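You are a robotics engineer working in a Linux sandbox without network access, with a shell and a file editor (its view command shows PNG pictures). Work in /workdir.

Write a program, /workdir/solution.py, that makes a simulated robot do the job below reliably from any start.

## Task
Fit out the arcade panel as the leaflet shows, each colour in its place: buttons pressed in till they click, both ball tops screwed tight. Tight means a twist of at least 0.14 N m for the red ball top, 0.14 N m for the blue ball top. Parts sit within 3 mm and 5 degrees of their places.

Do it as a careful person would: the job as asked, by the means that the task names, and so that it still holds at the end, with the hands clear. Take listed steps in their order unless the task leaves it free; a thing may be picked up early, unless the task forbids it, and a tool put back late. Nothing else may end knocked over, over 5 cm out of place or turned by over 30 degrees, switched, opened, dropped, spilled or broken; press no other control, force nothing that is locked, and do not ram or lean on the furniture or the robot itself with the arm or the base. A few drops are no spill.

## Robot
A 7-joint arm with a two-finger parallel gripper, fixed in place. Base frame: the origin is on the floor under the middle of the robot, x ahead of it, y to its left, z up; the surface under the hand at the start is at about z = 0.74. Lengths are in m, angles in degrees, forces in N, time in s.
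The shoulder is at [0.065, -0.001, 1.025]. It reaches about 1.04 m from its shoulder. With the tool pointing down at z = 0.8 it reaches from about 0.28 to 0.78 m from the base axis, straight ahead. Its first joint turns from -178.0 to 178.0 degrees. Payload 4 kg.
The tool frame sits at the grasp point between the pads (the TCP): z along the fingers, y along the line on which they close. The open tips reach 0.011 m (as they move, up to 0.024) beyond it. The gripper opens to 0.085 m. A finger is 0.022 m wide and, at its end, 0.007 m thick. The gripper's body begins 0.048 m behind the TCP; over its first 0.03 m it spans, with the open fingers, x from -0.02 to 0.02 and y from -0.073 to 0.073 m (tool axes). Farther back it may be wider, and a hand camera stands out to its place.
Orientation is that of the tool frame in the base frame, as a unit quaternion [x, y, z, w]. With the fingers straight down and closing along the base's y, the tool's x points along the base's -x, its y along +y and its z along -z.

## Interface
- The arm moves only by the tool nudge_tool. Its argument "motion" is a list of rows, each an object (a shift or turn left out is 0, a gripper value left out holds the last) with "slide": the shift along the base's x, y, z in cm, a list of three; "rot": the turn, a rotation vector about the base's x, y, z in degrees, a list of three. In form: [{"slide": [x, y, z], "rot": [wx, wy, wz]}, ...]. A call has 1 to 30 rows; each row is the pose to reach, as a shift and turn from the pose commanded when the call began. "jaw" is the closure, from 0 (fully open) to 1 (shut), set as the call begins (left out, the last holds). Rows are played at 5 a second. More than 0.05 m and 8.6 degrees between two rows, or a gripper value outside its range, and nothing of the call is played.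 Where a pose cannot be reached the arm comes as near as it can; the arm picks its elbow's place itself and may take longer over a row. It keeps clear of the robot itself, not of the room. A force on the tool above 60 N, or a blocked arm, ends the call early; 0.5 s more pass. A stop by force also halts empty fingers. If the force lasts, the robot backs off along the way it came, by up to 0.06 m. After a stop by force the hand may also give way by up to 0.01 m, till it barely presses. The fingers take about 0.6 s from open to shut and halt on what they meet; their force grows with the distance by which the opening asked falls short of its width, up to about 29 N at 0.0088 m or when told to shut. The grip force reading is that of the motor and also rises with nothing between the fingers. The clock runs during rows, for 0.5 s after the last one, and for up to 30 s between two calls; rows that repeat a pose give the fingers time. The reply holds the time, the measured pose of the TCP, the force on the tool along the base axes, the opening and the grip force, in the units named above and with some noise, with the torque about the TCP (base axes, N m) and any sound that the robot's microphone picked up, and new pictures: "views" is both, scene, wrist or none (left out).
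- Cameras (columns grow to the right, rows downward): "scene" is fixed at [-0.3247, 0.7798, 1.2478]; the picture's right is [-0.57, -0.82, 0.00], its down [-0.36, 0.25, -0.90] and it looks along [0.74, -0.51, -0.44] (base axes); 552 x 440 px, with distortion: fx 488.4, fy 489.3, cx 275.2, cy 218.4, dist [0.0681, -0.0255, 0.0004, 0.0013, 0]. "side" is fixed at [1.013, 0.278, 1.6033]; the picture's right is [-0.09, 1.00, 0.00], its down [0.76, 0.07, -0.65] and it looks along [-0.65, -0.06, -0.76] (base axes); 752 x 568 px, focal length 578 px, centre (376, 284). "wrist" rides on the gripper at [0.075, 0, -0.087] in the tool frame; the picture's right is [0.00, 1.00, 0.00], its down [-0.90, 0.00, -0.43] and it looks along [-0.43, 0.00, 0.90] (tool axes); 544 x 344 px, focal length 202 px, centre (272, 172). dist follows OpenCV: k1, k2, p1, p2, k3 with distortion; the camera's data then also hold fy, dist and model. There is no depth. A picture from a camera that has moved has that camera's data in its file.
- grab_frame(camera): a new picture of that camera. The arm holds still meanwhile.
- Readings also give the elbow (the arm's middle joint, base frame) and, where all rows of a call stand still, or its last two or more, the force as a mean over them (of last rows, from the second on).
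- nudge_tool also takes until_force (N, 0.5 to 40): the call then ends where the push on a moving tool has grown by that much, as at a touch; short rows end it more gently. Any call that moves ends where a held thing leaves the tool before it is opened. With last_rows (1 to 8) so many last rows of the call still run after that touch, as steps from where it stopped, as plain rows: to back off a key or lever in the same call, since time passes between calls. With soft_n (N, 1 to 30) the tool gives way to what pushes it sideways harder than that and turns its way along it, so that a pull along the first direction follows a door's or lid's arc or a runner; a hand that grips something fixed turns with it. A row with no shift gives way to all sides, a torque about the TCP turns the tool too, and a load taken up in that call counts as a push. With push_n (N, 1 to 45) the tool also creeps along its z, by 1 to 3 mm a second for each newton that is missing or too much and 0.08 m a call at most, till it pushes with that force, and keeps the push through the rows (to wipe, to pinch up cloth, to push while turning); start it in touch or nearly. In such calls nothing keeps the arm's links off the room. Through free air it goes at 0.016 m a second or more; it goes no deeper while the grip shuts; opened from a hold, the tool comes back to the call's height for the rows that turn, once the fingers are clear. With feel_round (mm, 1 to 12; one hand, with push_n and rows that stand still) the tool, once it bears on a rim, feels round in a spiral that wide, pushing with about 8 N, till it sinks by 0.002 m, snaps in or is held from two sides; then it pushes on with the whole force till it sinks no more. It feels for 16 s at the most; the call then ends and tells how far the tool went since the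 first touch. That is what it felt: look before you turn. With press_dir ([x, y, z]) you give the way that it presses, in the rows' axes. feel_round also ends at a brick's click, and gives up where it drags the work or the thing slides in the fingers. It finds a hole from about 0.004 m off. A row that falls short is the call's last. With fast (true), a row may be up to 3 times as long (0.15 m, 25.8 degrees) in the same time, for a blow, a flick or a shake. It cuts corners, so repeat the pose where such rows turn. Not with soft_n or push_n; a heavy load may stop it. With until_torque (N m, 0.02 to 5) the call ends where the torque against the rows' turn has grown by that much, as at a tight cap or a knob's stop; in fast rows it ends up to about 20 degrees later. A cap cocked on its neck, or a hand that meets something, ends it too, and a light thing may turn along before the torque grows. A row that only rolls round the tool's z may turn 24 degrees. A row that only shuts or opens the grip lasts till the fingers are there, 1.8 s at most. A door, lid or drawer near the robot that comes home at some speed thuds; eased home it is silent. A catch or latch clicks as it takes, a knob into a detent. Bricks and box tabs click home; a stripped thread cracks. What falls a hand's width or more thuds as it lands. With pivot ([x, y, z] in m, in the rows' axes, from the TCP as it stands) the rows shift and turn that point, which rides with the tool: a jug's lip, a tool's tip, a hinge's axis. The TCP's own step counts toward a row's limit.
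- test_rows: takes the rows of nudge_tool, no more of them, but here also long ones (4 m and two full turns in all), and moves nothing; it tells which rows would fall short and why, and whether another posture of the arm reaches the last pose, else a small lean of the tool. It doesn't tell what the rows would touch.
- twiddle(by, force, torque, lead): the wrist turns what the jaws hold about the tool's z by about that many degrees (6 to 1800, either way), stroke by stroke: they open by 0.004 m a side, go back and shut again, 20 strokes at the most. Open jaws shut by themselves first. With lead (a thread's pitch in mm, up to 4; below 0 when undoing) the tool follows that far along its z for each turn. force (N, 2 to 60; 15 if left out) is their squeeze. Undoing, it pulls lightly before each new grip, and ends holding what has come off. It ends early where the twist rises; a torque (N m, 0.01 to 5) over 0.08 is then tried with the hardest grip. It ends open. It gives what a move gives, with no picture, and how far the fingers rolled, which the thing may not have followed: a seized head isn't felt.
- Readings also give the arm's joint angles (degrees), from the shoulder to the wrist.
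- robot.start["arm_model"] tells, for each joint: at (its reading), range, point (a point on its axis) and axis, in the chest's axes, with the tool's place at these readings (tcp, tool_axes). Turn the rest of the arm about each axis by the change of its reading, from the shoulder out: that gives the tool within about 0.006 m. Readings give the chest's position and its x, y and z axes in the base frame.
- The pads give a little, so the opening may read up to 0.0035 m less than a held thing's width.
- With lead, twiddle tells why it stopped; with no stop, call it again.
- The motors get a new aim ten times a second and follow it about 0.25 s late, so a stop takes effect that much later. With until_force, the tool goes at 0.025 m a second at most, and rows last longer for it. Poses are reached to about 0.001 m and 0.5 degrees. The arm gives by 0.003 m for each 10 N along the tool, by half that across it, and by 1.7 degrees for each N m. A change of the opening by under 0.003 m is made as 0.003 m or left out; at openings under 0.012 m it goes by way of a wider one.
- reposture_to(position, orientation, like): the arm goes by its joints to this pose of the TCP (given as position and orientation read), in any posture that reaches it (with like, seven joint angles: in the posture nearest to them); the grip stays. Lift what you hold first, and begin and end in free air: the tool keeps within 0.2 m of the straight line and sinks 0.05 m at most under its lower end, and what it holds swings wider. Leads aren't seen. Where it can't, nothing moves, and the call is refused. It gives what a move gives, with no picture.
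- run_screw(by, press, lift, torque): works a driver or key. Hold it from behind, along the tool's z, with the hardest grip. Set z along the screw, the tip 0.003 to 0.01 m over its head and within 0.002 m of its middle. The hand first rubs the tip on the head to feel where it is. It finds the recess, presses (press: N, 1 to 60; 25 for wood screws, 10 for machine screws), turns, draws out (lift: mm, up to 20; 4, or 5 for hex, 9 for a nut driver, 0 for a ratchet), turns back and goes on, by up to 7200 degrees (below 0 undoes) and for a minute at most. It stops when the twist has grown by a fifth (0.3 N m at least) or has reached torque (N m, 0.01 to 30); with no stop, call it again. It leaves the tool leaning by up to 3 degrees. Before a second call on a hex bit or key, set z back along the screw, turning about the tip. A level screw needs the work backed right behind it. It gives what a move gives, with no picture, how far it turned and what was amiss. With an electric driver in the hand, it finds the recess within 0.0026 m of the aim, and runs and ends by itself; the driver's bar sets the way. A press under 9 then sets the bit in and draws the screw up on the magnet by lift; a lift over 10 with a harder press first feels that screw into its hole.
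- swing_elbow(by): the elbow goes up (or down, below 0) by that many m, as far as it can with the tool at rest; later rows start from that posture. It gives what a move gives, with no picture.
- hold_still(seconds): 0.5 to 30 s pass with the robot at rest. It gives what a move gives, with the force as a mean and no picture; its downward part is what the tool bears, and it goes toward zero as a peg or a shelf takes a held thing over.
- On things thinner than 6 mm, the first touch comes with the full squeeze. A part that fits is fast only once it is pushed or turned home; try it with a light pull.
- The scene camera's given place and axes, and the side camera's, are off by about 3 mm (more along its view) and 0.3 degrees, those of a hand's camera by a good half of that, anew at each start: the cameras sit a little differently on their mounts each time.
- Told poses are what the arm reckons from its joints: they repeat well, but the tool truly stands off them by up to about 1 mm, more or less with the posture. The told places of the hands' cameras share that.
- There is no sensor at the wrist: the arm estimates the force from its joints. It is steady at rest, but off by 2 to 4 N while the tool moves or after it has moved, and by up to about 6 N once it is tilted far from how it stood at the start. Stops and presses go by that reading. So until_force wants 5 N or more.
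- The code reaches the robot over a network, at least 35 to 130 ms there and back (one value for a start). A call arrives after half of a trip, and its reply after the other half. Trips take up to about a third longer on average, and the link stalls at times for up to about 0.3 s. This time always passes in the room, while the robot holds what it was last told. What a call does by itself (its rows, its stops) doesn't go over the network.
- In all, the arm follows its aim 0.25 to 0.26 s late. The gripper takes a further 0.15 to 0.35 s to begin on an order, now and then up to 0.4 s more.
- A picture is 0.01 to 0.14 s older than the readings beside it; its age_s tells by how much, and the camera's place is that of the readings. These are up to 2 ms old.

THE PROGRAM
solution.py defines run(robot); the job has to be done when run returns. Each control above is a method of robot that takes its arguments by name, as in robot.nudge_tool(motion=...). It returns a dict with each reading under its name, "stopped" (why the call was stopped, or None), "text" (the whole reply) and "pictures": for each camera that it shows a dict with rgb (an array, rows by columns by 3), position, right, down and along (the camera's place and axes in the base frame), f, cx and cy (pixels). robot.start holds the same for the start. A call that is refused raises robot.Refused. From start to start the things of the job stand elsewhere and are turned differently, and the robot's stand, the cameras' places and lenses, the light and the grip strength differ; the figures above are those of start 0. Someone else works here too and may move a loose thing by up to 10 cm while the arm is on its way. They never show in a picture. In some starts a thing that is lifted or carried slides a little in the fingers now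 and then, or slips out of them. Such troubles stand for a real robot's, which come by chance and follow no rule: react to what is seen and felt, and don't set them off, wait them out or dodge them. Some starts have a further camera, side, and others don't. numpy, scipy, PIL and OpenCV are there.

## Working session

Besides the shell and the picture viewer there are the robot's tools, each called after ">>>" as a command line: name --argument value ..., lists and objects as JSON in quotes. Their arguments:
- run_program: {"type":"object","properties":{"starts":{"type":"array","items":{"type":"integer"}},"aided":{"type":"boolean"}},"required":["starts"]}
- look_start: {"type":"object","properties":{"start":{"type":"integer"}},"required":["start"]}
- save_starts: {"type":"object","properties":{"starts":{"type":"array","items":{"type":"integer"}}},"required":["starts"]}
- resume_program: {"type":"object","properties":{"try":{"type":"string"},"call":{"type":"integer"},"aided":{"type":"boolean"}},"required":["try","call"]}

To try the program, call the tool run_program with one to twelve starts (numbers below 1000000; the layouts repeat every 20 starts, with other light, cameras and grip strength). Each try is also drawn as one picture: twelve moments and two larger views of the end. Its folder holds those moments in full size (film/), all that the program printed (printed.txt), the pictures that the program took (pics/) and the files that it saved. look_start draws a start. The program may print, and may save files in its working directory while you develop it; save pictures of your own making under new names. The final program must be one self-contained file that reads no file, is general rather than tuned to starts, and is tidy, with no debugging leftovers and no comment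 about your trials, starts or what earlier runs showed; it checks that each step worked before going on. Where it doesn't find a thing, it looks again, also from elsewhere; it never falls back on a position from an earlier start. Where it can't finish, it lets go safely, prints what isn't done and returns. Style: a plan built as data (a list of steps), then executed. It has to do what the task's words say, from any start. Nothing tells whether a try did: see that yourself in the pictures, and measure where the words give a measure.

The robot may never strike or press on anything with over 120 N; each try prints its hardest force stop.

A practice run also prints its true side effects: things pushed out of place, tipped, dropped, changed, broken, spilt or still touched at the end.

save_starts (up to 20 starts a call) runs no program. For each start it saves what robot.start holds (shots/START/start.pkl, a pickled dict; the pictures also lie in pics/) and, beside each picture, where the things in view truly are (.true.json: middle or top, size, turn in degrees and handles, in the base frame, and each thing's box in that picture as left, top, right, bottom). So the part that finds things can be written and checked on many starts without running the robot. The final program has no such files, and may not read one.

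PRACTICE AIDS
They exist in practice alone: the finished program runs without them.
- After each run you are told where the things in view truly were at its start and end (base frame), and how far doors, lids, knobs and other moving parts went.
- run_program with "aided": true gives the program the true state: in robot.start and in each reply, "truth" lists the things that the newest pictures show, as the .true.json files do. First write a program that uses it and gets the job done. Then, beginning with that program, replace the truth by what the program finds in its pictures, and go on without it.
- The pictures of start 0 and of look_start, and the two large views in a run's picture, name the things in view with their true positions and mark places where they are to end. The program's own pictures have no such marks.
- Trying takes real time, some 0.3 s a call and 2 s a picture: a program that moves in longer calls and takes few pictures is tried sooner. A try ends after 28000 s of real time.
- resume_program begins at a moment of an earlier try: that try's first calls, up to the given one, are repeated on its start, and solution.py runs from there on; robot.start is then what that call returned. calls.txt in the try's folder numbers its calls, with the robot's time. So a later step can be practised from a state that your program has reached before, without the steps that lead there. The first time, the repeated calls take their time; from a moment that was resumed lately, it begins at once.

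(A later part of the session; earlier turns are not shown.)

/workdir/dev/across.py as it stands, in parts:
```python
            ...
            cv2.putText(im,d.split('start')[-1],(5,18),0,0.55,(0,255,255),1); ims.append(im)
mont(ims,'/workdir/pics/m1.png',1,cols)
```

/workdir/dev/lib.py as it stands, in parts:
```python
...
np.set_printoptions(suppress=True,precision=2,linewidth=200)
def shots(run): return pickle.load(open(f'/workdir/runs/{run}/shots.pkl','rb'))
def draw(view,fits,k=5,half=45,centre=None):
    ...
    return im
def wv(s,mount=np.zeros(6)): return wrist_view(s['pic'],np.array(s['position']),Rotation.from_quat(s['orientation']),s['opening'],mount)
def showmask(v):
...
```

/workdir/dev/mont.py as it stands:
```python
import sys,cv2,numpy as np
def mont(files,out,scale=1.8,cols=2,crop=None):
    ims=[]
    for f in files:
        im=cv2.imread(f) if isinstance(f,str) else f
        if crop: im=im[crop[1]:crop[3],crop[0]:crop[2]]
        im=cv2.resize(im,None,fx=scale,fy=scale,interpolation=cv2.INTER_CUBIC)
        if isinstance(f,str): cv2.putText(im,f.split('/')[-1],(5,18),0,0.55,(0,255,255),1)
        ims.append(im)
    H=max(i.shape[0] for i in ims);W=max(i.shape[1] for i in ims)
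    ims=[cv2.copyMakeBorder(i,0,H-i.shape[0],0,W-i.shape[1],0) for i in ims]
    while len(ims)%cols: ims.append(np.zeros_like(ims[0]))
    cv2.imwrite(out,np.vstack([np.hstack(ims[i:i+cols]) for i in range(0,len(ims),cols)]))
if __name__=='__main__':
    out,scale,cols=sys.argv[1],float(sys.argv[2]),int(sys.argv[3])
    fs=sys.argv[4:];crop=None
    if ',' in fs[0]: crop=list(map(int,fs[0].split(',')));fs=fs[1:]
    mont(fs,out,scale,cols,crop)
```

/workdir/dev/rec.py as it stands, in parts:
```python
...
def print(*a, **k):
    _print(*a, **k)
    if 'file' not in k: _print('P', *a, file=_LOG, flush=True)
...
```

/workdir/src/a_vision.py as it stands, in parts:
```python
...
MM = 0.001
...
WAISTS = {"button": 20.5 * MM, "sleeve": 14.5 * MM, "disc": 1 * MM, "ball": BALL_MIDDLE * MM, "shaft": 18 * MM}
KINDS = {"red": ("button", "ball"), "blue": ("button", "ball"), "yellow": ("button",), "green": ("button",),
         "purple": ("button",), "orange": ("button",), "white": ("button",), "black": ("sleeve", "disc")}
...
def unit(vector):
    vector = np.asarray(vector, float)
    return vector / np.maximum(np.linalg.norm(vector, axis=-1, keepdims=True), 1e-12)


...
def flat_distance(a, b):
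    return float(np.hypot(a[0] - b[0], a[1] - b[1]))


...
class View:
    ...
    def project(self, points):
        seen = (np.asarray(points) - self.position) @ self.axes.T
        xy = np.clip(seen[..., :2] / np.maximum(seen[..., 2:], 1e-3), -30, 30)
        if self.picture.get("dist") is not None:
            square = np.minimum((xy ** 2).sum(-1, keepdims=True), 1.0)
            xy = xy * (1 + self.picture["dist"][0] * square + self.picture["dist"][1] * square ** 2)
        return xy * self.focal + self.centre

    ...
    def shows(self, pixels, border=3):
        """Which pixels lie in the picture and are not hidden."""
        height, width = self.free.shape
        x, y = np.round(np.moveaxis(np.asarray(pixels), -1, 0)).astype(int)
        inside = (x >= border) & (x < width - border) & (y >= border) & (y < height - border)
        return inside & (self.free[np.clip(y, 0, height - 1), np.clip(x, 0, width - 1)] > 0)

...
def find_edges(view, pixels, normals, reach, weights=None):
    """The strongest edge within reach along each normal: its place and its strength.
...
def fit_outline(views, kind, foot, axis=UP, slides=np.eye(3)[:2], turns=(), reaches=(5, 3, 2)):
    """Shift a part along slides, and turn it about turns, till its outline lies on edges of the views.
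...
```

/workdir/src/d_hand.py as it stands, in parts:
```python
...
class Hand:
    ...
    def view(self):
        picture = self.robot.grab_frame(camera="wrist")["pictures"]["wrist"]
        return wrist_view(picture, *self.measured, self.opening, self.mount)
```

>>> run_program --starts '[140,241,342,443,544,645,746,847]'

```text
start 140: the program ran to its end; ended at 747 s after 517 calls; force stops 0; side effects: none; picture: runs/011_start140/film.png
truly, at the start (base frame, m): shaft sleeve middle [0.275, 0.316, 0.778], turned 45.0 degrees; dust disc middle [0.228, 0.362, 0.774], turned 45.0 degrees; shaft sleeve middle [0.401, 0.19, 0.778], turned 45.0 degrees; dust disc middle [0.447, 0.143, 0.774], turned 45.0 degrees; red arcade button middle [0.65, 0.141, 0.771], turned 45.0 degrees; yellow arcade button middle [0.551, 0.042, 0.771], turned 45.0 degrees; green arcade button middle [0.601, -0.008, 0.771], turned 45.0 degrees; blue arcade button middle [0.338, 0.253, 0.771], turned 45.0 degrees; white arcade button middle [0.65, 0.042, 0.771], turned 45.0 degrees; purple arcade button middle [0.078, 0.516, 0.771], turned 45.0 degrees; green arcade button middle [0.177, 0.615, 0.771], turned 45.0 degrees; white arcade button middle [0.177, 0.516, 0.771], turned 45.0 degrees; red arcade button middle [0.127, 0.565, 0.771], turned 45.0 degrees; yellow arcade button middle [0.127, 0.466, 0.771], turned 45.0 degrees; purple arcade button middle [0.7, 0.091, 0.771], turned 45.0 degrees; blue arcade button middle [0.601, 0.091, 0.771], turned 45.0 degrees
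truly, at the end (base frame, m): shaft sleeve middle [0.303, 0.493, 0.842], turned 45.0 degrees; dust disc middle [0.303, 0.493, 0.828], turned 75.0 degrees; shaft sleeve middle [0.472, 0.323, 0.842], turned 44.0 degrees; dust disc middle [0.473, 0.323, 0.828], turned 75.0 degrees; red arcade button middle [0.595, 0.228, 0.823], turned 25.0 degrees; yellow arcade button middle [0.502, 0.254, 0.823], turned 45.0 degrees; green arcade button middle [0.532, 0.284, 0.823], turned 45.0 degrees; blue arcade button middle [0.332, 0.424, 0.823], turned 45.0 degrees; white arcade button middle [0.57, 0.262, 0.823], turned 0.0 degrees; purple arcade button middle [0.396, 0.369, 0.823], turned 75.0 degrees; green arcade button middle [0.426, 0.398, 0.823], turned 105.0 degrees; white arcade button middle [0.37, 0.402, 0.823], turned 60.0 degrees; red arcade button middle [0.362, 0.453, 0.823], turned 45.0 degrees; yellow arcade button middle [0.4, 0.432, 0.823], turned 0.0 degrees; purple arcade button middle [0.54, 0.233, 0.823], turned 11.0 degrees; blue arcade button middle [0.566, 0.199, 0.823], turned 55.0 degrees
black sleeve at player 2 stick: the part does not go on; trying again
twist 0.52 N m
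twist 0.49 N m
wall 1184 cpu 31

start 241: the program ran to its end; ended at 795 s after 522 calls; force stops 0; side effects: none; picture: runs/011_start241/film.png
truly, at the start (base frame, m): shaft sleeve middle [0.275, 0.316, 0.778], turned 45.0 degrees; dust disc middle [0.228, 0.362, 0.774], turned 45.0 degrees; shaft sleeve middle [0.401, 0.19, 0.778], turned 45.0 degrees; dust disc middle [0.447, 0.143, 0.774], turned 45.0 degrees; red arcade button middle [0.65, 0.141, 0.771], turned 45.0 degrees; yellow arcade button middle [0.551, 0.042, 0.771], turned 45.0 degrees; green arcade button middle [0.601, -0.008, 0.771], turned 45.0 degrees; blue arcade button middle [0.338, 0.253, 0.771], turned 45.0 degrees; white arcade button middle [0.65, 0.042, 0.771], turned 45.0 degrees; purple arcade button middle [0.078, 0.516, 0.771], turned 45.0 degrees; green arcade button middle [0.177, 0.615, 0.771], turned 45.0 degrees; white arcade button middle [0.177, 0.516, 0.771], turned 45.0 degrees; red arcade button middle [0.127, 0.565, 0.771], turned 45.0 degrees; yellow arcade button middle [0.127, 0.466, 0.771], turned 45.0 degrees; purple arcade button middle [0.7, 0.091, 0.771], turned 45.0 degrees; blue arcade button middle [0.601, 0.091, 0.771], turned 45.0 degrees
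truly, at the end (base frame, m): shaft sleeve middle [0.302, 0.492, 0.842], turned 46.0 degrees; dust disc middle [0.301, 0.492, 0.828], turned 75.0 degrees; shaft sleeve middle [0.472, 0.323, 0.842], turned 45.0 degrees; dust disc middle [0.472, 0.322, 0.828], turned 75.0 degrees; red arcade button middle [0.595, 0.229, 0.823], turned 34.0 degrees; yellow arcade button middle [0.502, 0.254, 0.823], turned 45.0 degrees; green arcade button middle [0.531, 0.284, 0.823], turned 45.0 degrees; blue arcade button middle [0.332, 0.423, 0.823], turned 45.0 degrees; white arcade button middle [0.57, 0.263, 0.823], turned -12.0 degrees; purple arcade button middle [0.396, 0.368, 0.823], turned 75.0 degrees; green arcade button middle [0.425, 0.398, 0.823], turned 101.0 degrees; white arcade button middle [0.37, 0.402, 0.823], turned 60.0 degrees; red arcade button middle [0.361, 0.453, 0.823], turned 45.0 degrees; yellow arcade button middle [0.4, 0.432, 0.823], turned 0.0 degrees; purple arcade button middle [0.54, 0.233, 0.823], turned 15.0 degrees; blue arcade button middle [0.566, 0.199, 0.823], turned 56.0 degrees
green button at player 1 back 3: the part is not between the fingers; trying again
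twist 0.43 N m
twist 0.37 N m
wall 1170 cpu 30

start 342: the program ran to its end; ended at 727 s after 497 calls; force stops 0; side effects: none; picture: runs/011_start342/film.png
truly, at the start (base frame, m): shaft sleeve middle [0.275, 0.316, 0.778], turned 45.0 degrees; dust disc middle [0.228, 0.362, 0.774], turned 45.0 degrees; shaft sleeve middle [0.401, 0.19, 0.778], turned 45.0 degrees; dust disc middle [0.447, 0.143, 0.774], turned 45.0 degrees; red arcade button middle [0.65, 0.141, 0.771], turned 45.0 degrees; yellow arcade button middle [0.551, 0.042, 0.771], turned 45.0 degrees; green arcade button middle [0.601, -0.008, 0.771], turned 45.0 degrees; blue arcade button middle [0.338, 0.253, 0.771], turned 45.0 degrees; white arcade button middle [0.65, 0.042, 0.771], turned 45.0 degrees; purple arcade button middle [0.078, 0.516, 0.771], turned 45.0 degrees; green arcade button middle [0.177, 0.615, 0.771], turned 45.0 degrees; white arcade button middle [0.177, 0.516, 0.771], turned 45.0 degrees; red arcade button middle [0.127, 0.565, 0.771], turned 45.0 degrees; yellow arcade button middle [0.127, 0.466, 0.771], turned 45.0 degrees; purple arcade button middle [0.7, 0.091, 0.771], turned 45.0 degrees; blue arcade button middle [0.601, 0.091, 0.771], turned 45.0 degrees
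truly, at the end (base frame, m): shaft sleeve middle [0.302, 0.493, 0.842], turned 45.0 degrees; dust disc middle [0.302, 0.493, 0.828], turned 91.0 degrees; shaft sleeve middle [0.472, 0.324, 0.842], turned 45.0 degrees; dust disc middle [0.472, 0.324, 0.828], turned 75.0 degrees; red arcade button middle [0.595, 0.229, 0.823], turned 25.0 degrees; yellow arcade button middle [0.502, 0.254, 0.823], turned 45.0 degrees; green arcade button middle [0.531, 0.284, 0.823], turned 45.0 degrees; blue arcade button middle [0.332, 0.424, 0.823], turned 45.0 degrees; white arcade button middle [0.57, 0.263, 0.823], turned -1.0 degrees; purple arcade button middle [0.396, 0.369, 0.823], turned 78.0 degrees; green arcade button middle [0.425, 0.399, 0.823], turned 105.0 degrees; white arcade button middle [0.37, 0.403, 0.823], turned 58.0 degrees; red arcade button middle [0.362, 0.454, 0.823], turned 45.0 degrees; yellow arcade button middle [0.4, 0.433, 0.823], turned 0.0 degrees; purple arcade button middle [0.54, 0.233, 0.823], turned 14.0 degrees; blue arcade button middle [0.565, 0.199, 0.823], turned 56.0 degrees
twist 0.63 N m
twist 0.50 N m
wall 1149 cpu 30

start 443: the program ran to its end; ended at 746 s after 495 calls; force stops 0; side effects: none; picture: runs/011_start443/film.png
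truly, at the start (base frame, m): shaft sleeve middle [0.275, 0.316, 0.778], turned 45.0 degrees; dust disc middle [0.228, 0.362, 0.774], turned 45.0 degrees; shaft sleeve middle [0.401, 0.19, 0.778], turned 45.0 degrees; dust disc middle [0.447, 0.143, 0.774], turned 45.0 degrees; red arcade button middle [0.65, 0.141, 0.771], turned 45.0 degrees; yellow arcade button middle [0.551, 0.042, 0.771], turned 45.0 degrees; green arcade button middle [0.601, -0.007, 0.771], turned 45.0 degrees; blue arcade button middle [0.338, 0.253, 0.771], turned 45.0 degrees; white arcade button middle [0.65, 0.042, 0.771], turned 45.0 degrees; purple arcade button middle [0.077, 0.516, 0.771], turned 45.0 degrees; green arcade button middle [0.176, 0.615, 0.771], turned 45.0 degrees; white arcade button middle [0.176, 0.516, 0.771], turned 45.0 degrees; red arcade button middle [0.127, 0.565, 0.771], turned 45.0 degrees; yellow arcade button middle [0.127, 0.466, 0.771], turned 45.0 degrees; purple arcade button middle [0.7, 0.092, 0.771], turned 45.0 degrees; blue arcade button middle [0.601, 0.092, 0.771], turned 45.0 degrees
truly, at the end (base frame, m): shaft sleeve middle [0.302, 0.494, 0.842], turned 45.0 degrees; dust disc middle [0.302, 0.494, 0.828], turned 75.0 degrees; shaft sleeve middle [0.472, 0.324, 0.842], turned 45.0 degrees; dust disc middle [0.471, 0.324, 0.828], turned 75.0 degrees; red arcade button middle [0.595, 0.229, 0.823], turned 25.0 degrees; yellow arcade button middle [0.502, 0.254, 0.823], turned 45.0 degrees; green arcade button middle [0.531, 0.284, 0.823], turned 45.0 degrees; blue arcade button middle [0.332, 0.424, 0.823], turned 45.0 degrees; white arcade button middle [0.57, 0.263, 0.823], turned 0.0 degrees; purple arcade button middle [0.396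, 0.369, 0.823], turned 79.0 degrees; green arcade button middle [0.425, 0.399, 0.823], turned 104.0 degrees; white arcade button middle [0.37, 0.403, 0.823], turned 58.0 degrees; red arcade button middle [0.362, 0.454, 0.823], turned 44.0 degrees; yellow arcade button middle [0.4, 0.433, 0.823], turned -2.0 degrees; purple arcade button middle [0.54, 0.233, 0.823], turned 15.0 degrees; blue arcade button middle [0.565, 0.199, 0.823], turned 51.0 degrees
twist 0.56 N m
twist 0.48 N m
wall 1169 cpu 30

start 544: the program ran to its end; ended at 743 s after 516 calls; force stops 0; side effects: none; picture: runs/011_start544/film.png
truly, at the start (base frame, m): shaft sleeve middle [0.275, 0.316, 0.778], turned 45.0 degrees; dust disc middle [0.228, 0.362, 0.774], turned 45.0 degrees; shaft sleeve middle [0.401, 0.19, 0.778], turned 45.0 degrees; dust disc middle [0.447, 0.143, 0.774], turned 45.0 degrees; red arcade button middle [0.65, 0.141, 0.771], turned 45.0 degrees; yellow arcade button middle [0.551, 0.042, 0.771], turned 45.0 degrees; green arcade button middle [0.601, -0.008, 0.771], turned 45.0 degrees; blue arcade button middle [0.338, 0.253, 0.771], turned 45.0 degrees; white arcade button middle [0.65, 0.042, 0.771], turned 45.0 degrees; purple arcade button middle [0.078, 0.516, 0.771], turned 45.0 degrees; green arcade button middle [0.177, 0.615, 0.771], turned 45.0 degrees; white arcade button middle [0.177, 0.516, 0.771], turned 45.0 degrees; red arcade button middle [0.127, 0.565, 0.771], turned 45.0 degrees; yellow arcade button middle [0.127, 0.466, 0.771], turned 45.0 degrees; purple arcade button middle [0.7, 0.091, 0.771], turned 45.0 degrees; blue arcade button middle [0.601, 0.091, 0.771], turned 45.0 degrees
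truly, at the end (base frame, m): shaft sleeve middle [0.303, 0.492, 0.842], turned 48.0 degrees; dust disc middle [0.303, 0.492, 0.828], turned 75.0 degrees; shaft sleeve middle [0.472, 0.323, 0.842], turned 48.0 degrees; dust disc middle [0.473, 0.322, 0.828], turned 15.0 degrees; red arcade button middle [0.595, 0.228, 0.823], turned 26.0 degrees; yellow arcade button middle [0.502, 0.253, 0.823], turned 45.0 degrees; green arcade button middle [0.532, 0.283, 0.823], turned 45.0 degrees; blue arcade button middle [0.332, 0.423, 0.823], turned 45.0 degrees; white arcade button middle [0.57, 0.262, 0.823], turned 0.0 degrees; purple arcade button middle [0.396, 0.368, 0.823], turned 75.0 degrees; green arcade button middle [0.426, 0.398, 0.823], turned 102.0 degrees; white arcade button middle [0.371, 0.402, 0.823], turned 60.0 degrees; red arcade button middle [0.362, 0.453, 0.823], turned 45.0 degrees; yellow arcade button middle [0.4, 0.432, 0.823], turned 0.0 degrees; purple arcade button middle [0.54, 0.232, 0.823], turned 12.0 degrees; blue arcade button middle [0.566, 0.198, 0.823], turned 146.0 degrees
red button at player 2 back 3: the part is not between the fingers; trying again
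twist 0.75 N m
blue ball at player 2 stick: the thread has not caught; trying again
twist 0.82 N m
wall 1152 cpu 30

start 645: the program ran to its end; ended at 806 s after 544 calls; force stops 0; side effects: none; picture: runs/011_start645/film.png
truly, at the start (base frame, m): shaft sleeve middle [0.275, 0.316, 0.778], turned 45.0 degrees; dust disc middle [0.228, 0.362, 0.774], turned 45.0 degrees; shaft sleeve middle [0.401, 0.19, 0.778], turned 45.0 degrees; dust disc middle [0.447, 0.143, 0.774], turned 45.0 degrees; red arcade button middle [0.65, 0.141, 0.771], turned 45.0 degrees; yellow arcade button middle [0.551, 0.042, 0.771], turned 45.0 degrees; green arcade button middle [0.601, -0.008, 0.771], turned 45.0 degrees; blue arcade button middle [0.338, 0.253, 0.771], turned 45.0 degrees; white arcade button middle [0.65, 0.042, 0.771], turned 45.0 degrees; purple arcade button middle [0.078, 0.516, 0.771], turned 45.0 degrees; green arcade button middle [0.177, 0.615, 0.771], turned 45.0 degrees; white arcade button middle [0.177, 0.516, 0.771], turned 45.0 degrees; red arcade button middle [0.127, 0.565, 0.771], turned 45.0 degrees; yellow arcade button middle [0.127, 0.466, 0.771], turned 45.0 degrees; purple arcade button middle [0.7, 0.091, 0.771], turned 45.0 degrees; blue arcade button middle [0.601, 0.091, 0.771], turned 45.0 degrees
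truly, at the end (base frame, m): shaft sleeve middle [0.303, 0.494, 0.842], turned 45.0 degrees; dust disc middle [0.302, 0.493, 0.828], turned 75.0 degrees; shaft sleeve middle [0.472, 0.323, 0.842], turned 45.0 degrees; dust disc middle [0.472, 0.323, 0.828], turned 75.0 degrees; red arcade button middle [0.595, 0.229, 0.823], turned 27.0 degrees; yellow arcade button middle [0.502, 0.254, 0.823], turned 45.0 degrees; green arcade button middle [0.532, 0.284, 0.823], turned 45.0 degrees; blue arcade button middle [0.332, 0.424, 0.823], turned 45.0 degrees; white arcade button middle [0.57, 0.263, 0.823], turned -2.0 degrees; purple arcade button middle [0.396, 0.369, 0.823], turned 75.0 degrees; green arcade button middle [0.425, 0.398, 0.823], turned 105.0 degrees; white arcade button middle [0.37, 0.403, 0.823], turned 60.0 degrees; red arcade button middle [0.362, 0.454, 0.823], turned 45.0 degrees; yellow arcade button middle [0.4, 0.432, 0.823], turned 0.0 degrees; purple arcade button middle [0.54, 0.233, 0.823], turned 15.0 degrees; blue arcade button middle [0.565, 0.199, 0.823], turned 129.0 degrees
black disc at player 1 stick: the part does not go on; trying again
black disc at player 1 stick: the part does not go on; trying again
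twist 0.44 N m
twist 0.42 N m
wall 1251 cpu 30

start 746: the program ran to its end; ended at 729 s after 498 calls; force stops 0; side effects: none; picture: runs/011_start746/film.png
truly, at the start (base frame, m): shaft sleeve middle [0.275, 0.316, 0.778], turned 45.0 degrees; dust disc middle [0.228, 0.362, 0.774], turned 45.0 degrees; shaft sleeve middle [0.401, 0.19, 0.778], turned 45.0 degrees; dust disc middle [0.447, 0.143, 0.774], turned 45.0 degrees; red arcade button middle [0.65, 0.141, 0.771], turned 45.0 degrees; yellow arcade button middle [0.551, 0.042, 0.771], turned 45.0 degrees; green arcade button middle [0.601, -0.008, 0.771], turned 45.0 degrees; blue arcade button middle [0.338, 0.253, 0.771], turned 45.0 degrees; white arcade button middle [0.65, 0.042, 0.771], turned 45.0 degrees; purple arcade button middle [0.078, 0.516, 0.771], turned 45.0 degrees; green arcade button middle [0.177, 0.615, 0.771], turned 45.0 degrees; white arcade button middle [0.177, 0.516, 0.771], turned 45.0 degrees; red arcade button middle [0.127, 0.565, 0.771], turned 45.0 degrees; yellow arcade button middle [0.127, 0.466, 0.771], turned 45.0 degrees; purple arcade button middle [0.7, 0.091, 0.771], turned 45.0 degrees; blue arcade button middle [0.601, 0.091, 0.771], turned 45.0 degrees
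truly, at the end (base frame, m): shaft sleeve middle [0.303, 0.493, 0.842], turned 48.0 degrees; dust disc middle [0.303, 0.494, 0.828], turned 75.0 degrees; shaft sleeve middle [0.472, 0.323, 0.842], turned 46.0 degrees; dust disc middle [0.473, 0.323, 0.828], turned 77.0 degrees; red arcade button middle [0.595, 0.229, 0.823], turned 26.0 degrees; yellow arcade button middle [0.502, 0.254, 0.823], turned 45.0 degrees; green arcade button middle [0.532, 0.284, 0.823], turned 45.0 degrees; blue arcade button middle [0.332, 0.424, 0.823], turned 45.0 degrees; white arcade button middle [0.57, 0.263, 0.823], turned 0.0 degrees; purple arcade button middle [0.396, 0.369, 0.823], turned 77.0 degrees; green arcade button middle [0.426, 0.398, 0.823], turned 104.0 degrees; white arcade button middle [0.37, 0.403, 0.823], turned 56.0 degrees; red arcade button middle [0.362, 0.454, 0.823], turned 45.0 degrees; yellow arcade button middle [0.4, 0.432, 0.823], turned 0.0 degrees; purple arcade button middle [0.54, 0.233, 0.823], turned 13.0 degrees; blue arcade button middle [0.565, 0.199, 0.823], turned 146.0 degrees
twist 0.52 N m
twist 0.61 N m
wall 1096 cpu 28

start 847: the program ran to its end; ended at 799 s after 529 calls; force stops 0; side effects: none; picture: runs/011_start847/film.png
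truly, at the start (base frame, m): shaft sleeve middle [0.275, 0.316, 0.778], turned 45.0 degrees; dust disc middle [0.228, 0.362, 0.774], turned 45.0 degrees; shaft sleeve middle [0.401, 0.19, 0.778], turned 45.0 degrees; dust disc middle [0.447, 0.143, 0.774], turned 45.0 degrees; red arcade button middle [0.65, 0.141, 0.771], turned 45.0 degrees; yellow arcade button middle [0.551, 0.042, 0.771], turned 45.0 degrees; green arcade button middle [0.601, -0.007, 0.771], turned 45.0 degrees; blue arcade button middle [0.338, 0.253, 0.771], turned 45.0 degrees; white arcade button middle [0.65, 0.042, 0.771], turned 45.0 degrees; purple arcade button middle [0.077, 0.516, 0.771], turned 45.0 degrees; green arcade button middle [0.176, 0.615, 0.771], turned 45.0 degrees; white arcade button middle [0.176, 0.516, 0.771], turned 45.0 degrees; red arcade button middle [0.127, 0.565, 0.771], turned 45.0 degrees; yellow arcade button middle [0.127, 0.466, 0.771], turned 45.0 degrees; purple arcade button middle [0.7, 0.092, 0.771], turned 45.0 degrees; blue arcade button middle [0.601, 0.092, 0.771], turned 45.0 degrees
truly, at the end (base frame, m): shaft sleeve middle [0.302, 0.493, 0.842], turned 40.0 degrees; dust disc middle [0.302, 0.494, 0.828], turned 75.0 degrees; shaft sleeve middle [0.472, 0.324, 0.842], turned 44.0 degrees; dust disc middle [0.472, 0.324, 0.828], turned 75.0 degrees; red arcade button middle [0.362, 0.454, 0.823], turned 99.0 degrees; yellow arcade button middle [0.501, 0.254, 0.823], turned 45.0 degrees; green arcade button middle [0.531, 0.284, 0.823], turned 45.0 degrees; blue arcade button middle [0.332, 0.424, 0.823], turned 44.0 degrees; white arcade button middle [0.569, 0.263, 0.823], turned 0.0 degrees; purple arcade button middle [0.396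, 0.369, 0.823], turned 75.0 degrees; green arcade button middle [0.425, 0.399, 0.823], turned 98.0 degrees; white arcade button middle [0.37, 0.403, 0.823], turned 56.0 degrees; red arcade button middle [0.595, 0.229, 0.823], turned 102.0 degrees; yellow arcade button middle [0.4, 0.433, 0.823], turned 1.0 degrees; purple arcade button middle [0.54, 0.233, 0.823], turned 14.0 degrees; blue arcade button middle [0.565, 0.199, 0.823], turned 144.0 degrees
blue button at player 1 front 1: the part does not go on; trying again
twist 0.49 N m
twist 0.52 N m
wall 1181 cpu 29
```

```bash
cd /workdir/dev && cat > t14.py <<'EOF'
from lib import *
import sys
ims=[]
for run in sorted(glob.glob('/workdir/runs/'+sys.argv[1])):
    run=run.split('/')[-1]
    S=shots(run); mid,yaw,mount,gains=pickle.load(open(f'/workdir/runs/{run}/cal.pkl','rb'))
    for i,s in enumerate(S):
        if s['name']=='C':
            v=wv(s,mount); kind,col,foot,axis=s['info']['held']; R=Rotation.from_quat(s['orientation'])
            best=None
            for dx in (0,-5,5):
              f,a,m=fit_outline([v],kind,foot+R.apply([dx*MM,0,0]),axis,R.apply(np.eye(3)),[R.apply([0,1,0])] if kind!='ball' else [],(5,3,2,2))
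              if best is None or m>best[2]+.03: best=f,a,m
            f,a,m=best
            d=R.inv().apply(f+a*WAISTS[kind]-foot-axis*WAISTS[kind])*1000; t=np.degrees(np.arcsin(R.inv().apply(a)[0]))
            across=d[0]*.82+d[2]*.57
            if abs(across)>1.5 or abs(t)>6 or m<.45 or np.abs(d).max()>4:
                print(run[9:],i,s['step'],np.round(d,1),'across %.1f t%.0f m%.2f o%.1f'%(across,t,m,s['opening']*1000))
                im=draw(v,[(kind,foot,axis)],k=2,half=45,centre=(272,205)); cv2.putText(im,run[9:]+' %d'%i,(3,14),0,.5,(0,255,255),1); ims.append(im)
mont(ims,'/workdir/pics/m1.png',1,8)
EOF
python3 t14.py '011_*'
```

```text
140 11 red button at player 1 back 1 [ 2.8  0.2 -5.4] across -0.8 t1 m0.57 o33.7
140 36 purple button at player 1 front 3 [ 2.4  0.9 -1.7] across 1.0 t7 m0.82 o33.7
241 70 blue button at player 2 front 3 [-0.2  0.1  4.1] across 2.2 t1 m0.62 o33.2
241 75 orange button at start [-0.2 -0.   2.9] across 1.5 t-0 m0.74 o33.2
342 11 red button at player 1 back 1 [-1.4 -0.6 -0. ] across -1.1 t-6 m0.71 o33.6
544 11 red button at player 1 back 1 [ 2.2  0.4 -1.2] across 1.1 t7 m0.62 o33.5
544 21 green button at player 1 back 3 [-2.2  0.6  1. ] across -1.3 t-7 m0.82 o34.0
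544 60 yellow button at player 2 front 1 [-1.9  0.4  0.7] across -1.1 t-7 m0.65 o33.5
544 85 black sleeve at player 2 stick [-0.8  0.6 -1.3] across -1.4 t-8 m0.65 o14.4
645 88 black disc at player 1 stick [-0.7 -0.4 -0.4] across -0.8 t12 m0.86 o40.0
645 90 black disc at player 1 stick [-0.8 -0.4 -0.7] across -1.1 t7 m0.82 o40.0
746 36 purple button at player 1 front 3 [ 2.   0.  -1.1] across 1.0 t7 m0.83 o33.5
746 46 white button at player 2 back 2 [ 2.3  0.5 -1.2] across 1.2 t6 m0.68 o33.5
746 66 blue button at player 2 front 3 [-1.2 -0.2  8.2] across 3.7 t0 m0.65 o32.8
847 11 red button at player 1 back 1 [-1.8 -0.5  1.8] across -0.5 t-7 m0.65 o33.6
847 26 blue button at player 1 front 1 [ 2.8 -0.4 -0.9] across 1.7 t9 m0.76 o33.6
847 43 green button at player 2 back 1 [ 2.3 -0.2 -0.6] across 1.6 t10 m0.60 o33.6
847 63 purple button at player 2 front 2 [ 2.5 -0.5 -1.1] across 1.4 t7 m0.64 o33.6
847 73 orange button at start [-1.5 -0.9 -0.6] across -1.6 t0 m0.70 o33.6
```

View /workdir/pics/m1.png

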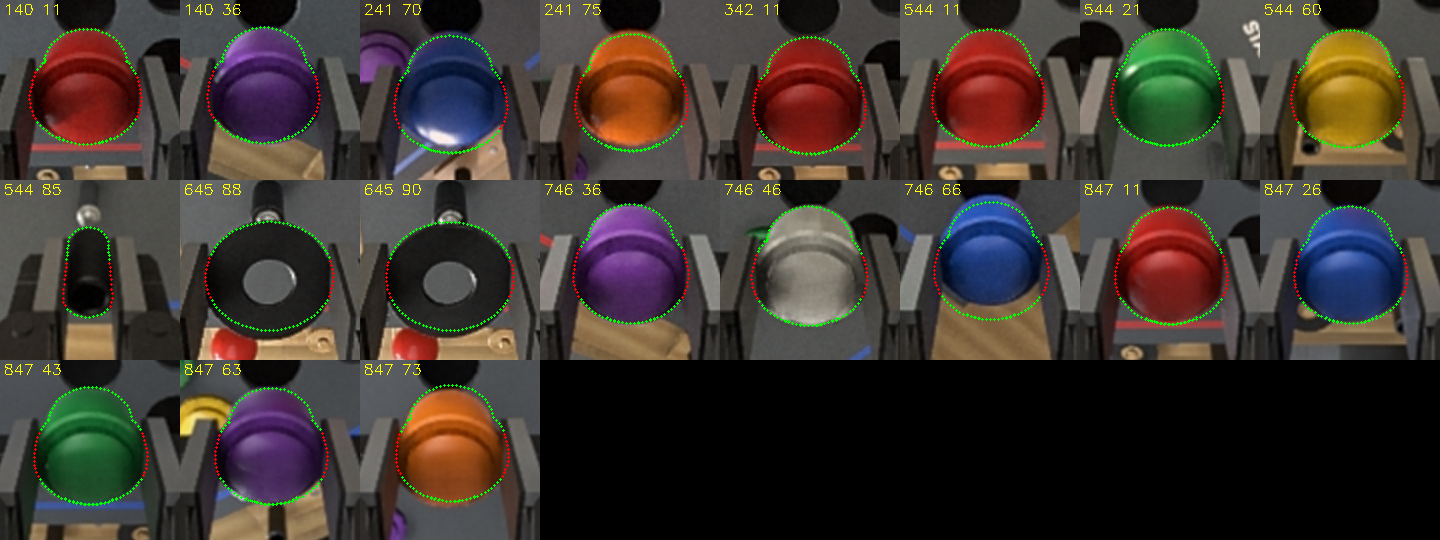

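```bash
cd /workdir/runs && sq() { cut -c1-210 | sed 's/stopped in row.*//; s/ax\[  0   0 100\]//g; s/at player//; s/nudge//; s/{.until_force.:/UF/; s/{.jaw.: \(...\)[0-9]*}/j\1/' | tr -s ' '; }; for s in 241 544; do echo == $s; grep -B8 -A4 "not between" 011_start$s/log.txt | grep "^T\|^P" | sq; done; for s in 140 645 847; do echo == $s; grep "^T lowered\|^P" 011_start$s/log.txt | grep -v "above=-0.004\|above=-0.005" | sed 's/T lowered//; s/at player//; s/above=//' | awk '{printf "%s; ", $0} END {print ""}' | cut -c1-1500; done; echo; grep -A45 "T C black sleeve at player 2" 011_start140/log.txt | head -48 | sq | grep -v "^T low\|picture"
```

```text
== 241
T A green button 1 back 3 spot=<green button [-371.3 140.9 -1.9] m0.00 > part=<green button [-370.5 140.3 -5.3] m0.62 >
T B green button 1 back 3 fits=[<green button [-370.7 141.3 0.7] m0.29 >]
P green button 1 back 3: the part is not between the fingers; trying again
T setback green button 1 back 3 view=#20
== 544
T A red button 2 back 3 spot=<red button [300.5 141.5 -2.5] m0.00 > part=<red button [300.8 141.6 -16.1] m0.38 >
T B red button 2 back 3 fits=[<red ball [300.4 141.9 6.3] m0.25 >, <red button [300.3 142.1 -0. ] m0.20 >]
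P red button 2 back 3: the part is not between the fingers; trying again
T setback red button 2 back 3 view=#50
== 140
 yellow button  2 front 1 -0.0061;  purple button  2 front 2 -0.0027;  black sleeve  1 stick -0.0348;  black sleeve  2 stick -0.0076;  black sleeve  2 stick -0.0064;  black sleeve  2 stick -0.0013;  black sleeve  2 stick -0.0068;  black sleeve  2 stick -0.0004;  black sleeve  2 stick 0.0002; P black sleeve  2 stick: the part does not go on; trying again;  black sleeve  2 stick -0.0354;  black disc  1 stick -0.0298;  black disc  2 stick -0.0305;  red ball  1 stick 0.0006; P twist 0.52 N m;  blue ball  2 stick 0.0005; P twist 0.49 N m; 
== 645
 green button  1 back 3 -0.0060;  white button  1 front 2 -0.0061;  green button  2 back 1 -0.0062;  white button  2 back 2 -0.0024;  yellow button  2 front 1 -0.0063;  purple button  2 front 2 -0.0060;  blue button  2 front 3 -0.0066;  black sleeve  1 stick -0.0346;  black sleeve  2 stick -0.0075;  black sleeve  2 stick -0.0342;  black disc  1 stick -0.0072;  black disc  1 stick -0.0072;  black disc  1 stick -0.0078;  black disc  1 stick -0.0074;  black disc  1 stick -0.0072;  black disc  1 stick -0.0075;  black disc  1 stick -0.0087; P black disc  1 stick: the part does not go on; trying again;  black disc  1 stick -0.0099;  black disc  1 stick -0.0066;  black disc  1 stick -0.0084;  black disc  1 stick -0.0080;  black disc  1 stick -0.0075;  black disc  1 stick -0.0079;  black disc  1 stick -0.0082; P black disc  1 stick: the part does not go on; trying again;  black disc  1 stick -0.0294;  black disc  2 stick -0.0298;  red ball  1 stick -0.0002; P twist 0.44 N m;  blue ball  2 stick 0.0002; P twist 0.42 N m; 
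== 847
 yellow button  1 back 2 -0.0010;  yellow button  1 back 2 0.0012;  yellow button  1 back 2 -0.0004;  green button  1 back 3 -0.0060;  blue button  1 front 1 -0.0023;  blue button  1 front 1 -0.0003;  blue button  1 front 1 -0.0001;  blue button  1 front 1 -0.0018;  blue button  1 front 1 0.0004;  blue button  1 front 1 0.0001;  blue button  1 front 1 0.0005; P blue button  1 front 1: the part does not go on; trying again;  white button  1 front 2 -0.0024;  white button  1 front 2 -0.0060;  white button  2 back 2 -0.0060;  red button  2 back 3 -0.0060;  purple button  2 front 2 -0.0060;  orange button at start -0.0084;  black sleeve  1 stick -0.0073;  black sleeve  1 stick -0.0326;  black sleeve  2 stick -0.0079;  black sleeve  2 stick -0.0343;  black disc  1 stick -0.0307;  black disc  2 stick -0.0296;  red ball  1 stick -0.0008; P twist 0.49 N m;  blue ball  2 stick 0.0002; P twist 0.52 N m; 

T C black sleeve 2 stick view=#81 held=<black sleeve [ 44.9 145.6 118.8] ax[ -1 0 100] m0.00 > shift=[0.3 0.1 0. ]
c324 t401.7 [ 45.2 145.3 151.5] y-135 o14.4 F [0.3, 0.5, 0.6] Tz 0.09 
c325 t404.0 [ 45.3 145.2 135.4] y-135 o14.4 F [0.4, -0.5, 0.3] Tz 0.06 UF 6} 
c326 t404.8 [ 45.1 144.8 148.4] y-135 o14.4 F [0.9, -0.9, -1.4] Tz 0.03 
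c327 t405.6 [ 45.4 143.3 151.7] y-135 o14.4 F [0.9, -1.0, -2.3] Tz 0.0 
c328 t407.8 [ 45. 143.6 136.6] y-135 o14.4 F [1.3, 0.6, -1.4] Tz 0.07 UF 6} 
c329 t408.6 [ 45.1 143.4 147.2] y-135 o14.4 F [0.6, -0.1, -0.6] Tz 0.05 
c330 t409.4 [ 45.3 146.7 151.6] y-135 o14.4 F [0.4, 1.4, -1.7] Tz 0.0 
c331 t411.0 [ 45.1 147.1 141.7] y-135 o14.4 F [-0.5, -1.0, -0.1] Tz 0.18 UF 6} 
c332 t411.8 [ 44.8 146.8 148.3] y-135 o14.4 F [0.9, -1.6, -1.7] Tz 0.04 
c333 t412.6 [ 47.5 145.2 151.5] y-135 o14.4 F [0.8, -1.1, -2.1] Tz -0.01 
c334 t414.6 [ 47.3 145.3 137.3] y-135 o14.4 F [-1.6, -0.6, 0.1] Tz 0.17 UF 6} 
c335 t415.4 [ 47. 145.2 147.7] y-135 o14.4 F [0.9, 0.8, -1.8] Tz -0.04 
c336 t416.1 [ 43.8 145.3 152.3] y-135 o14.4 F [0.2, 0.1, -1.2] Tz -0.15 
c337 t418.2 [ 44.3 145.2 136.2] y-135 o14.4 F [-0.7, -1.5, 0.4] Tz 0.17 UF 6} 
c338 t419.0 [ 43.3 144.8 148.2] y-135 o14.4 F [1.1, 0.5, -1.4] Tz 0.09 
c339 t419.8 [ 45.3 141.1 152. ] y-135 o14.4 F [0.8, 1.0, -0.8] Tz 0.05 
c340 t421.6 [ 45. 141.7 142.6] y-135 o14.4 F [2.2, 0.4, 0.4] Tz -0.01 UF 6} 
c341 t422.4 [ 45.1 141.4 147. ] y-135 o14.4 F [-1.3, -0.6, -1.3] Tz -0.11 
c342 t423.2 [ 45.2 149. 152.3] y-135 o14.4 F [0.7, -1.2, -0.6] Tz 0.03 
c343 t425.0 [ 45.5 149.2 143.2] y-135 o14.4 F [-0.4, -0.2, 0.6] Tz 0.11 UF 6} 
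c344 t425.8 [ 45.7 148.8 147.7] y-135 o14.4 F [-0.3, -0.6, -1.4] Tz -0.09 
P black sleeve 2 stick: the part does not go on; trying again
T setback black sleeve 2 stick view=#82
c346 t426.9 [ 45.7 149.4 155.8] y-135 o14.4 F [-0.1, -0.4, -1.5] Tz -0.01 
c347 t427.9 [ 45.3 145.2 155.9] y-135 o14.4 F [0.4, -1.1, -1.7] Tz -0.04 
T C black sleeve 2 stick view=#83 held=<black sleeve [ 45.4 145.3 118.7] ax[ -1 0 100] m0.00 > shift=[0.2 0. 0. ]
c349 t428.8 [ 45.4 144.8 152. ] y-135 o14.4 F [0.2, -0.5, -0.9] Tz 0.17 
c350 t432.4 [ 45.3 145. 107.6] y-135 o14.4 F [0.1, 1.1, -1.6] Tz 0.19 UF 6} 
c351 t433.8 [ 45.8 145.1 108.1] y-135 o30.4 F [0.1, -1.4, 0.0] Tz 0.06 j0.6 
c352 t434.8 [ 45.7 145.3 147.2] y-135 o30.4 F [-0.1, -0.2, -1.7] Tz 0.02 
T D black sleeve 2 stick view=#84 seen=<black sleeve [ 45.4 144.8 68.7] m0.36 > due=<black sleeve [ 45.4 144.8 69.8] m0.00 >
c354 t435.9 [ 45.7 144.7 155.7] y-135 o30.4 F [0.4, -0.4, -2.5] Tz 0.07 
c355 t438.1 [-174.4 -36.2 155.5] y-165 o56.3 F [2.3, -0.6, -1.6] Tz 0.1 j0.3 
T A black disc 1 stick spot=<black disc [-154.1 0.8 16.8] m0.00 > part=<black disc [-154.4 -0. 16.4] m0.90 >
c357 t439.4 [-154.1 0.3 155.6] y-165 o56.3 F [0.4, -0.5, 0.5] Tz 0.02 
```

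```bash
cd /workdir/dev && cat > t15.py <<'EOF'
from lib import *
import sys
ims=[[],[]]
for a in sys.argv[1:]:
    st,i=a.split(':'); i=int(i); S=shots('011_start'+st)
    j=max(k for k in range(i) if S[k]['name']=='gripped')
    for r,k in enumerate((j,i)):
        im=cv2.resize(S[k]['pic']['rgb'][160:245,232:312,::-1],None,fx=3,fy=3,interpolation=cv2.INTER_CUBIC)
        im=(255*(im/255.)**.75).astype(np.uint8)
        for y in range(30,255,45): cv2.line(im,(105,y),(135,y),(255,255,0),1)
        cv2.putText(im,'%s %d %s'%(st,k,S[k]['name']),(3,14),0,.5,(0,255,255),1); ims[r].append(im)
mont(ims[0]+ims[1],'/workdir/pics/m1.png',1,len(ims[0]))
EOF
python3 t15.py 847:16 847:26 847:43 544:21 746:66 140:81; grep -A3 "T B\|T gripped" ../runs/011_start746/log.txt | grep "blue button at player 2" | cut -c1-200
```

```text
T B blue button at player 2 front 3 fits=[<blue button [300.5  71.    0.7] ax[  0   0 100] m0.70 >, <blue ball [300.1  70.9   0.8] ax[  0   0 100] m0.43 >]
T gripped blue button at player 2 front 3 view=#65 held=<blue button [ 0.1  0.  35.7] ax[   0    0 -100] m0.00 >
```

View /workdir/pics/m1.png

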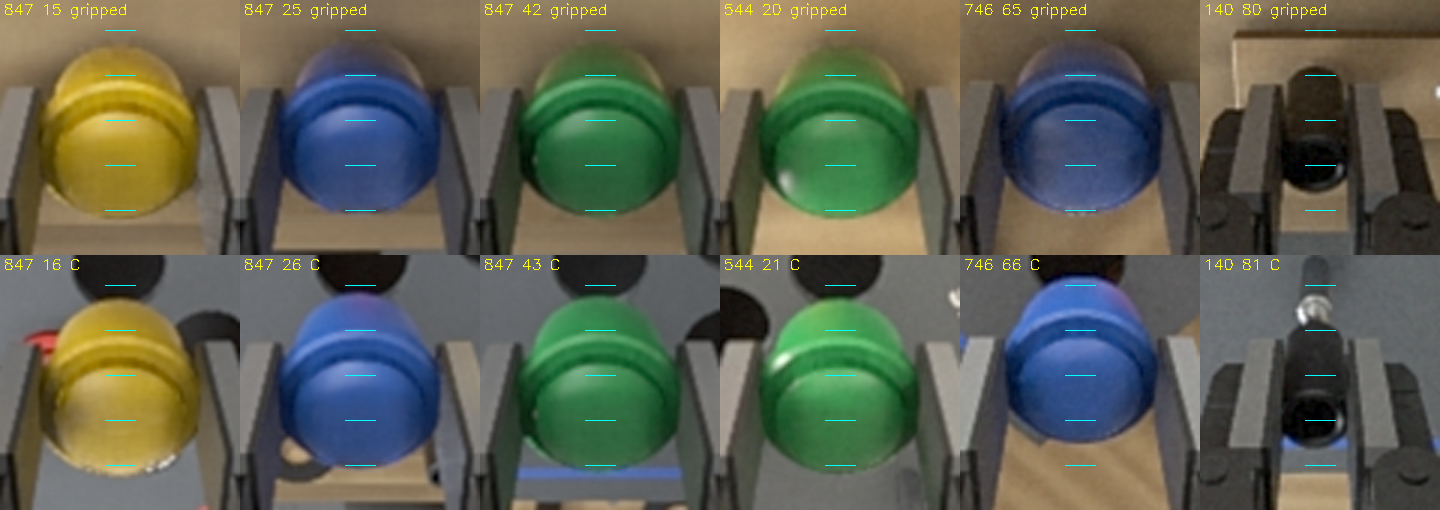

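```bash
cd /workdir/dev && cat > t16.py <<'EOF'
from lib import *
ims=[]
for run in sorted(glob.glob('/workdir/runs/011*')):
    run=run.split('/')[-1]; S=shots(run)
    un=[i for i,s in enumerate(S) if s['name']=='' and i>7]
    far=[]
    for s in S:
        if s['name']=='A':
            k,c,f,a=s['info']['part']; d=min(flat_distance(f,p) for cc,kk,p in items if cc==c)
            if d>.004: far.append((s['step'],round(d*1000)))
    print(run,'unnamed',un,far)
rows=[]
for run in ['009_start33','009_start34','009_start36','009_start37']+['011_start%d'%k for k in (140,241,342,443,544,645,746,847)]:
    S=shots(run); r=[]
    for nm in ('gripped','C'):
        for s in S:
            if s['name']==nm and 'button' in s['step']:
                r.append(s['pic']['rgb'][165:240,270:274,::-1].mean(1,keepdims=True).repeat(2,1))
        r.append(np.zeros((75,2,3)))
    r=np.hstack(r); rows.append(cv2.resize(np.pad(r,((0,1),(0,62-r.shape[1]),(0,0))).astype(np.uint8),None,fx=3.6,fy=4,interpolation=cv2.INTER_NEAREST))
mont([(255*(i/255.)**.7).astype(np.uint8) for i in rows],'/workdir/pics/m1.png',1,6)
EOF
python3 t16.py
```

```text
011_start140 unnamed [] []
011_start241 unnamed [21] [('green button at player 1 back 3', 64)]
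011_start342 unnamed [] []
011_start443 unnamed [73] []
011_start544 unnamed [51] [('red button at player 2 back 3', 92)]
011_start645 unnamed [] []
011_start746 unnamed [] []
011_start847 unnamed [] []
```

View /workdir/pics/m1.png

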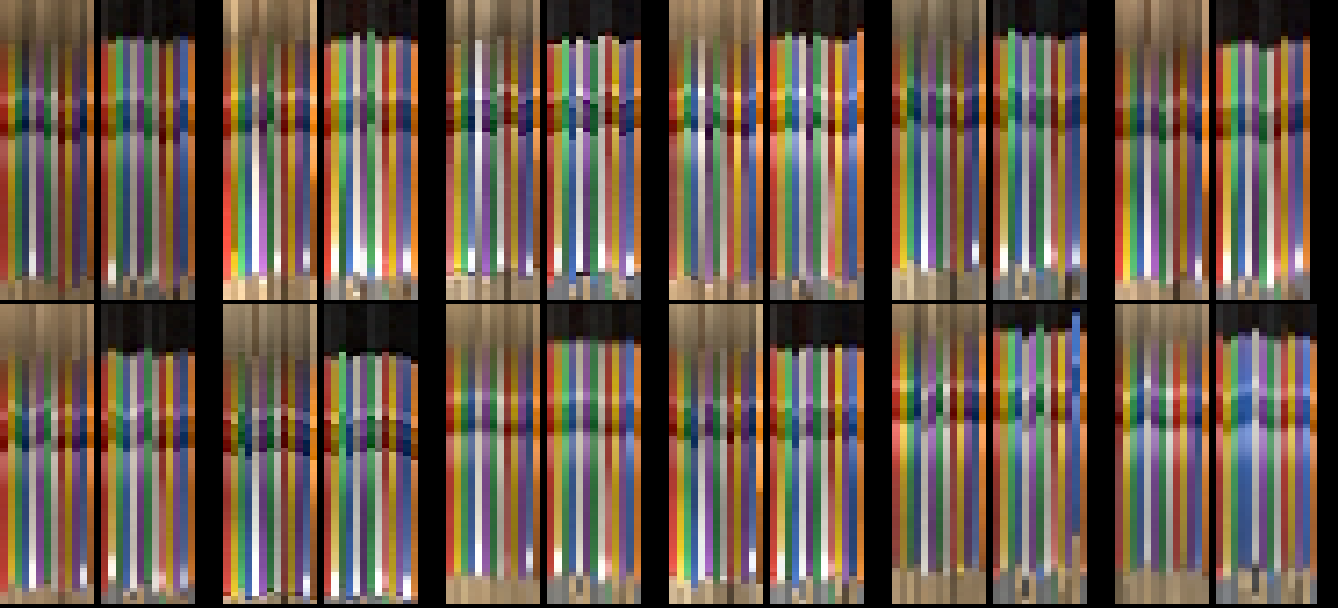

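```bash
cd /workdir/dev && cat > t17.py <<'EOF'
from lib import *
def arc(view,foot,axis,r,h,span=75,n=25):
    c=foot+axis*h*MM; to=view.position-c; near=unit(to-axis*(to@axis)); side=np.cross(axis,near)
    a=np.radians(np.linspace(-span,span,n))[:,None]; out=np.cos(a)*near+np.sin(a)*side; tan=-np.sin(a)*near+np.cos(a)*side
    P=c+out*r*MM; px=view.project(P); t=unit(view.project(P+tan*1e-4)-px); nn=t[:,::-1]*[1,-1]
    nn*=np.sign(((view.project(P+out*1e-4)-px)*nn).sum(1))[:,None]
    return P,nn,out
data=[]
for run in ['009_start33','009_start34','009_start36','009_start37']:
    S=shots(run); mount=pickle.load(open(f'/workdir/runs/{run}/cal.pkl','rb'))[2]
    for s in S:
        if s['name']=='C' and 'button' in s['step']:
            kind,col,foot,axis=s['info']['held']; R=Rotation.from_quat(s['orientation']); v=wv(s,mount)
            foot,_,_=fit_outline([v],kind,foot,axis,R.apply([[0,1,0],[.82,0,.57]]),[],(3,2))
            data.append((v,foot,axis,col))
for name,r,h,sg in (('flange',16.5,22.8,1),('cap',13,25.5,-1)):
    for it in range(3):
        A=[];b=[];per=[];st=[]
        for v,foot,axis,col in data:
            P,nn,out=arc(v,foot,axis,r,h); px=v.project(P)
            f,s_=find_edges(v,px,nn,2,np.full((len(px),3),sg/3)); ok=(s_>1.0)&v.shows(px)
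            g=((f-px)*nn).sum(1)
            J=np.stack([((v.project(P+d*1e-4)-px)*nn).sum(1)*10 for d in (out,axis)],1)
            A.append(J[ok]); b.append(g[ok]); per.append(np.median(g[8:17][ok[8:17]]) if ok[8:17].any() else np.nan); st.append(np.median(s_))
        x=np.linalg.lstsq(np.vstack(A),np.hstack(b),rcond=None)[0]; r+=x[0]; h+=x[1]
    print(name,'r %.2f h %.2f'%(r,h),'per-image sd px %.2f'%np.nanstd(per),'nan',np.isnan(per).sum(),'strength pct',np.percentile(st,[0,10,50,90]))
    print({c:round(float(np.nanmean([p for p,d in zip(per,data) if d[3]==c])),2) for c in KINDS if c!='black'})
EOF
python3 t17.py
```

```text
flange r 16.35 h 24.11 per-image sd px 0.29 nan 0 strength pct [ 0.    7.94 19.94 34.83]
{'red': 0.1, 'blue': 0.13, 'yellow': 0.18, 'green': 0.1, 'purple': 0.0, 'orange': 0.1, 'white': 0.15}
cap r 12.67 h 26.62 per-image sd px 0.35 nan 0 strength pct [ 0.   15.38 22.77 31.05]
{'red': 0.08, 'blue': 0.02, 'yellow': 0.1, 'green': 0.02, 'purple': -0.09, 'orange': 0.07, 'white': 0.08}
```

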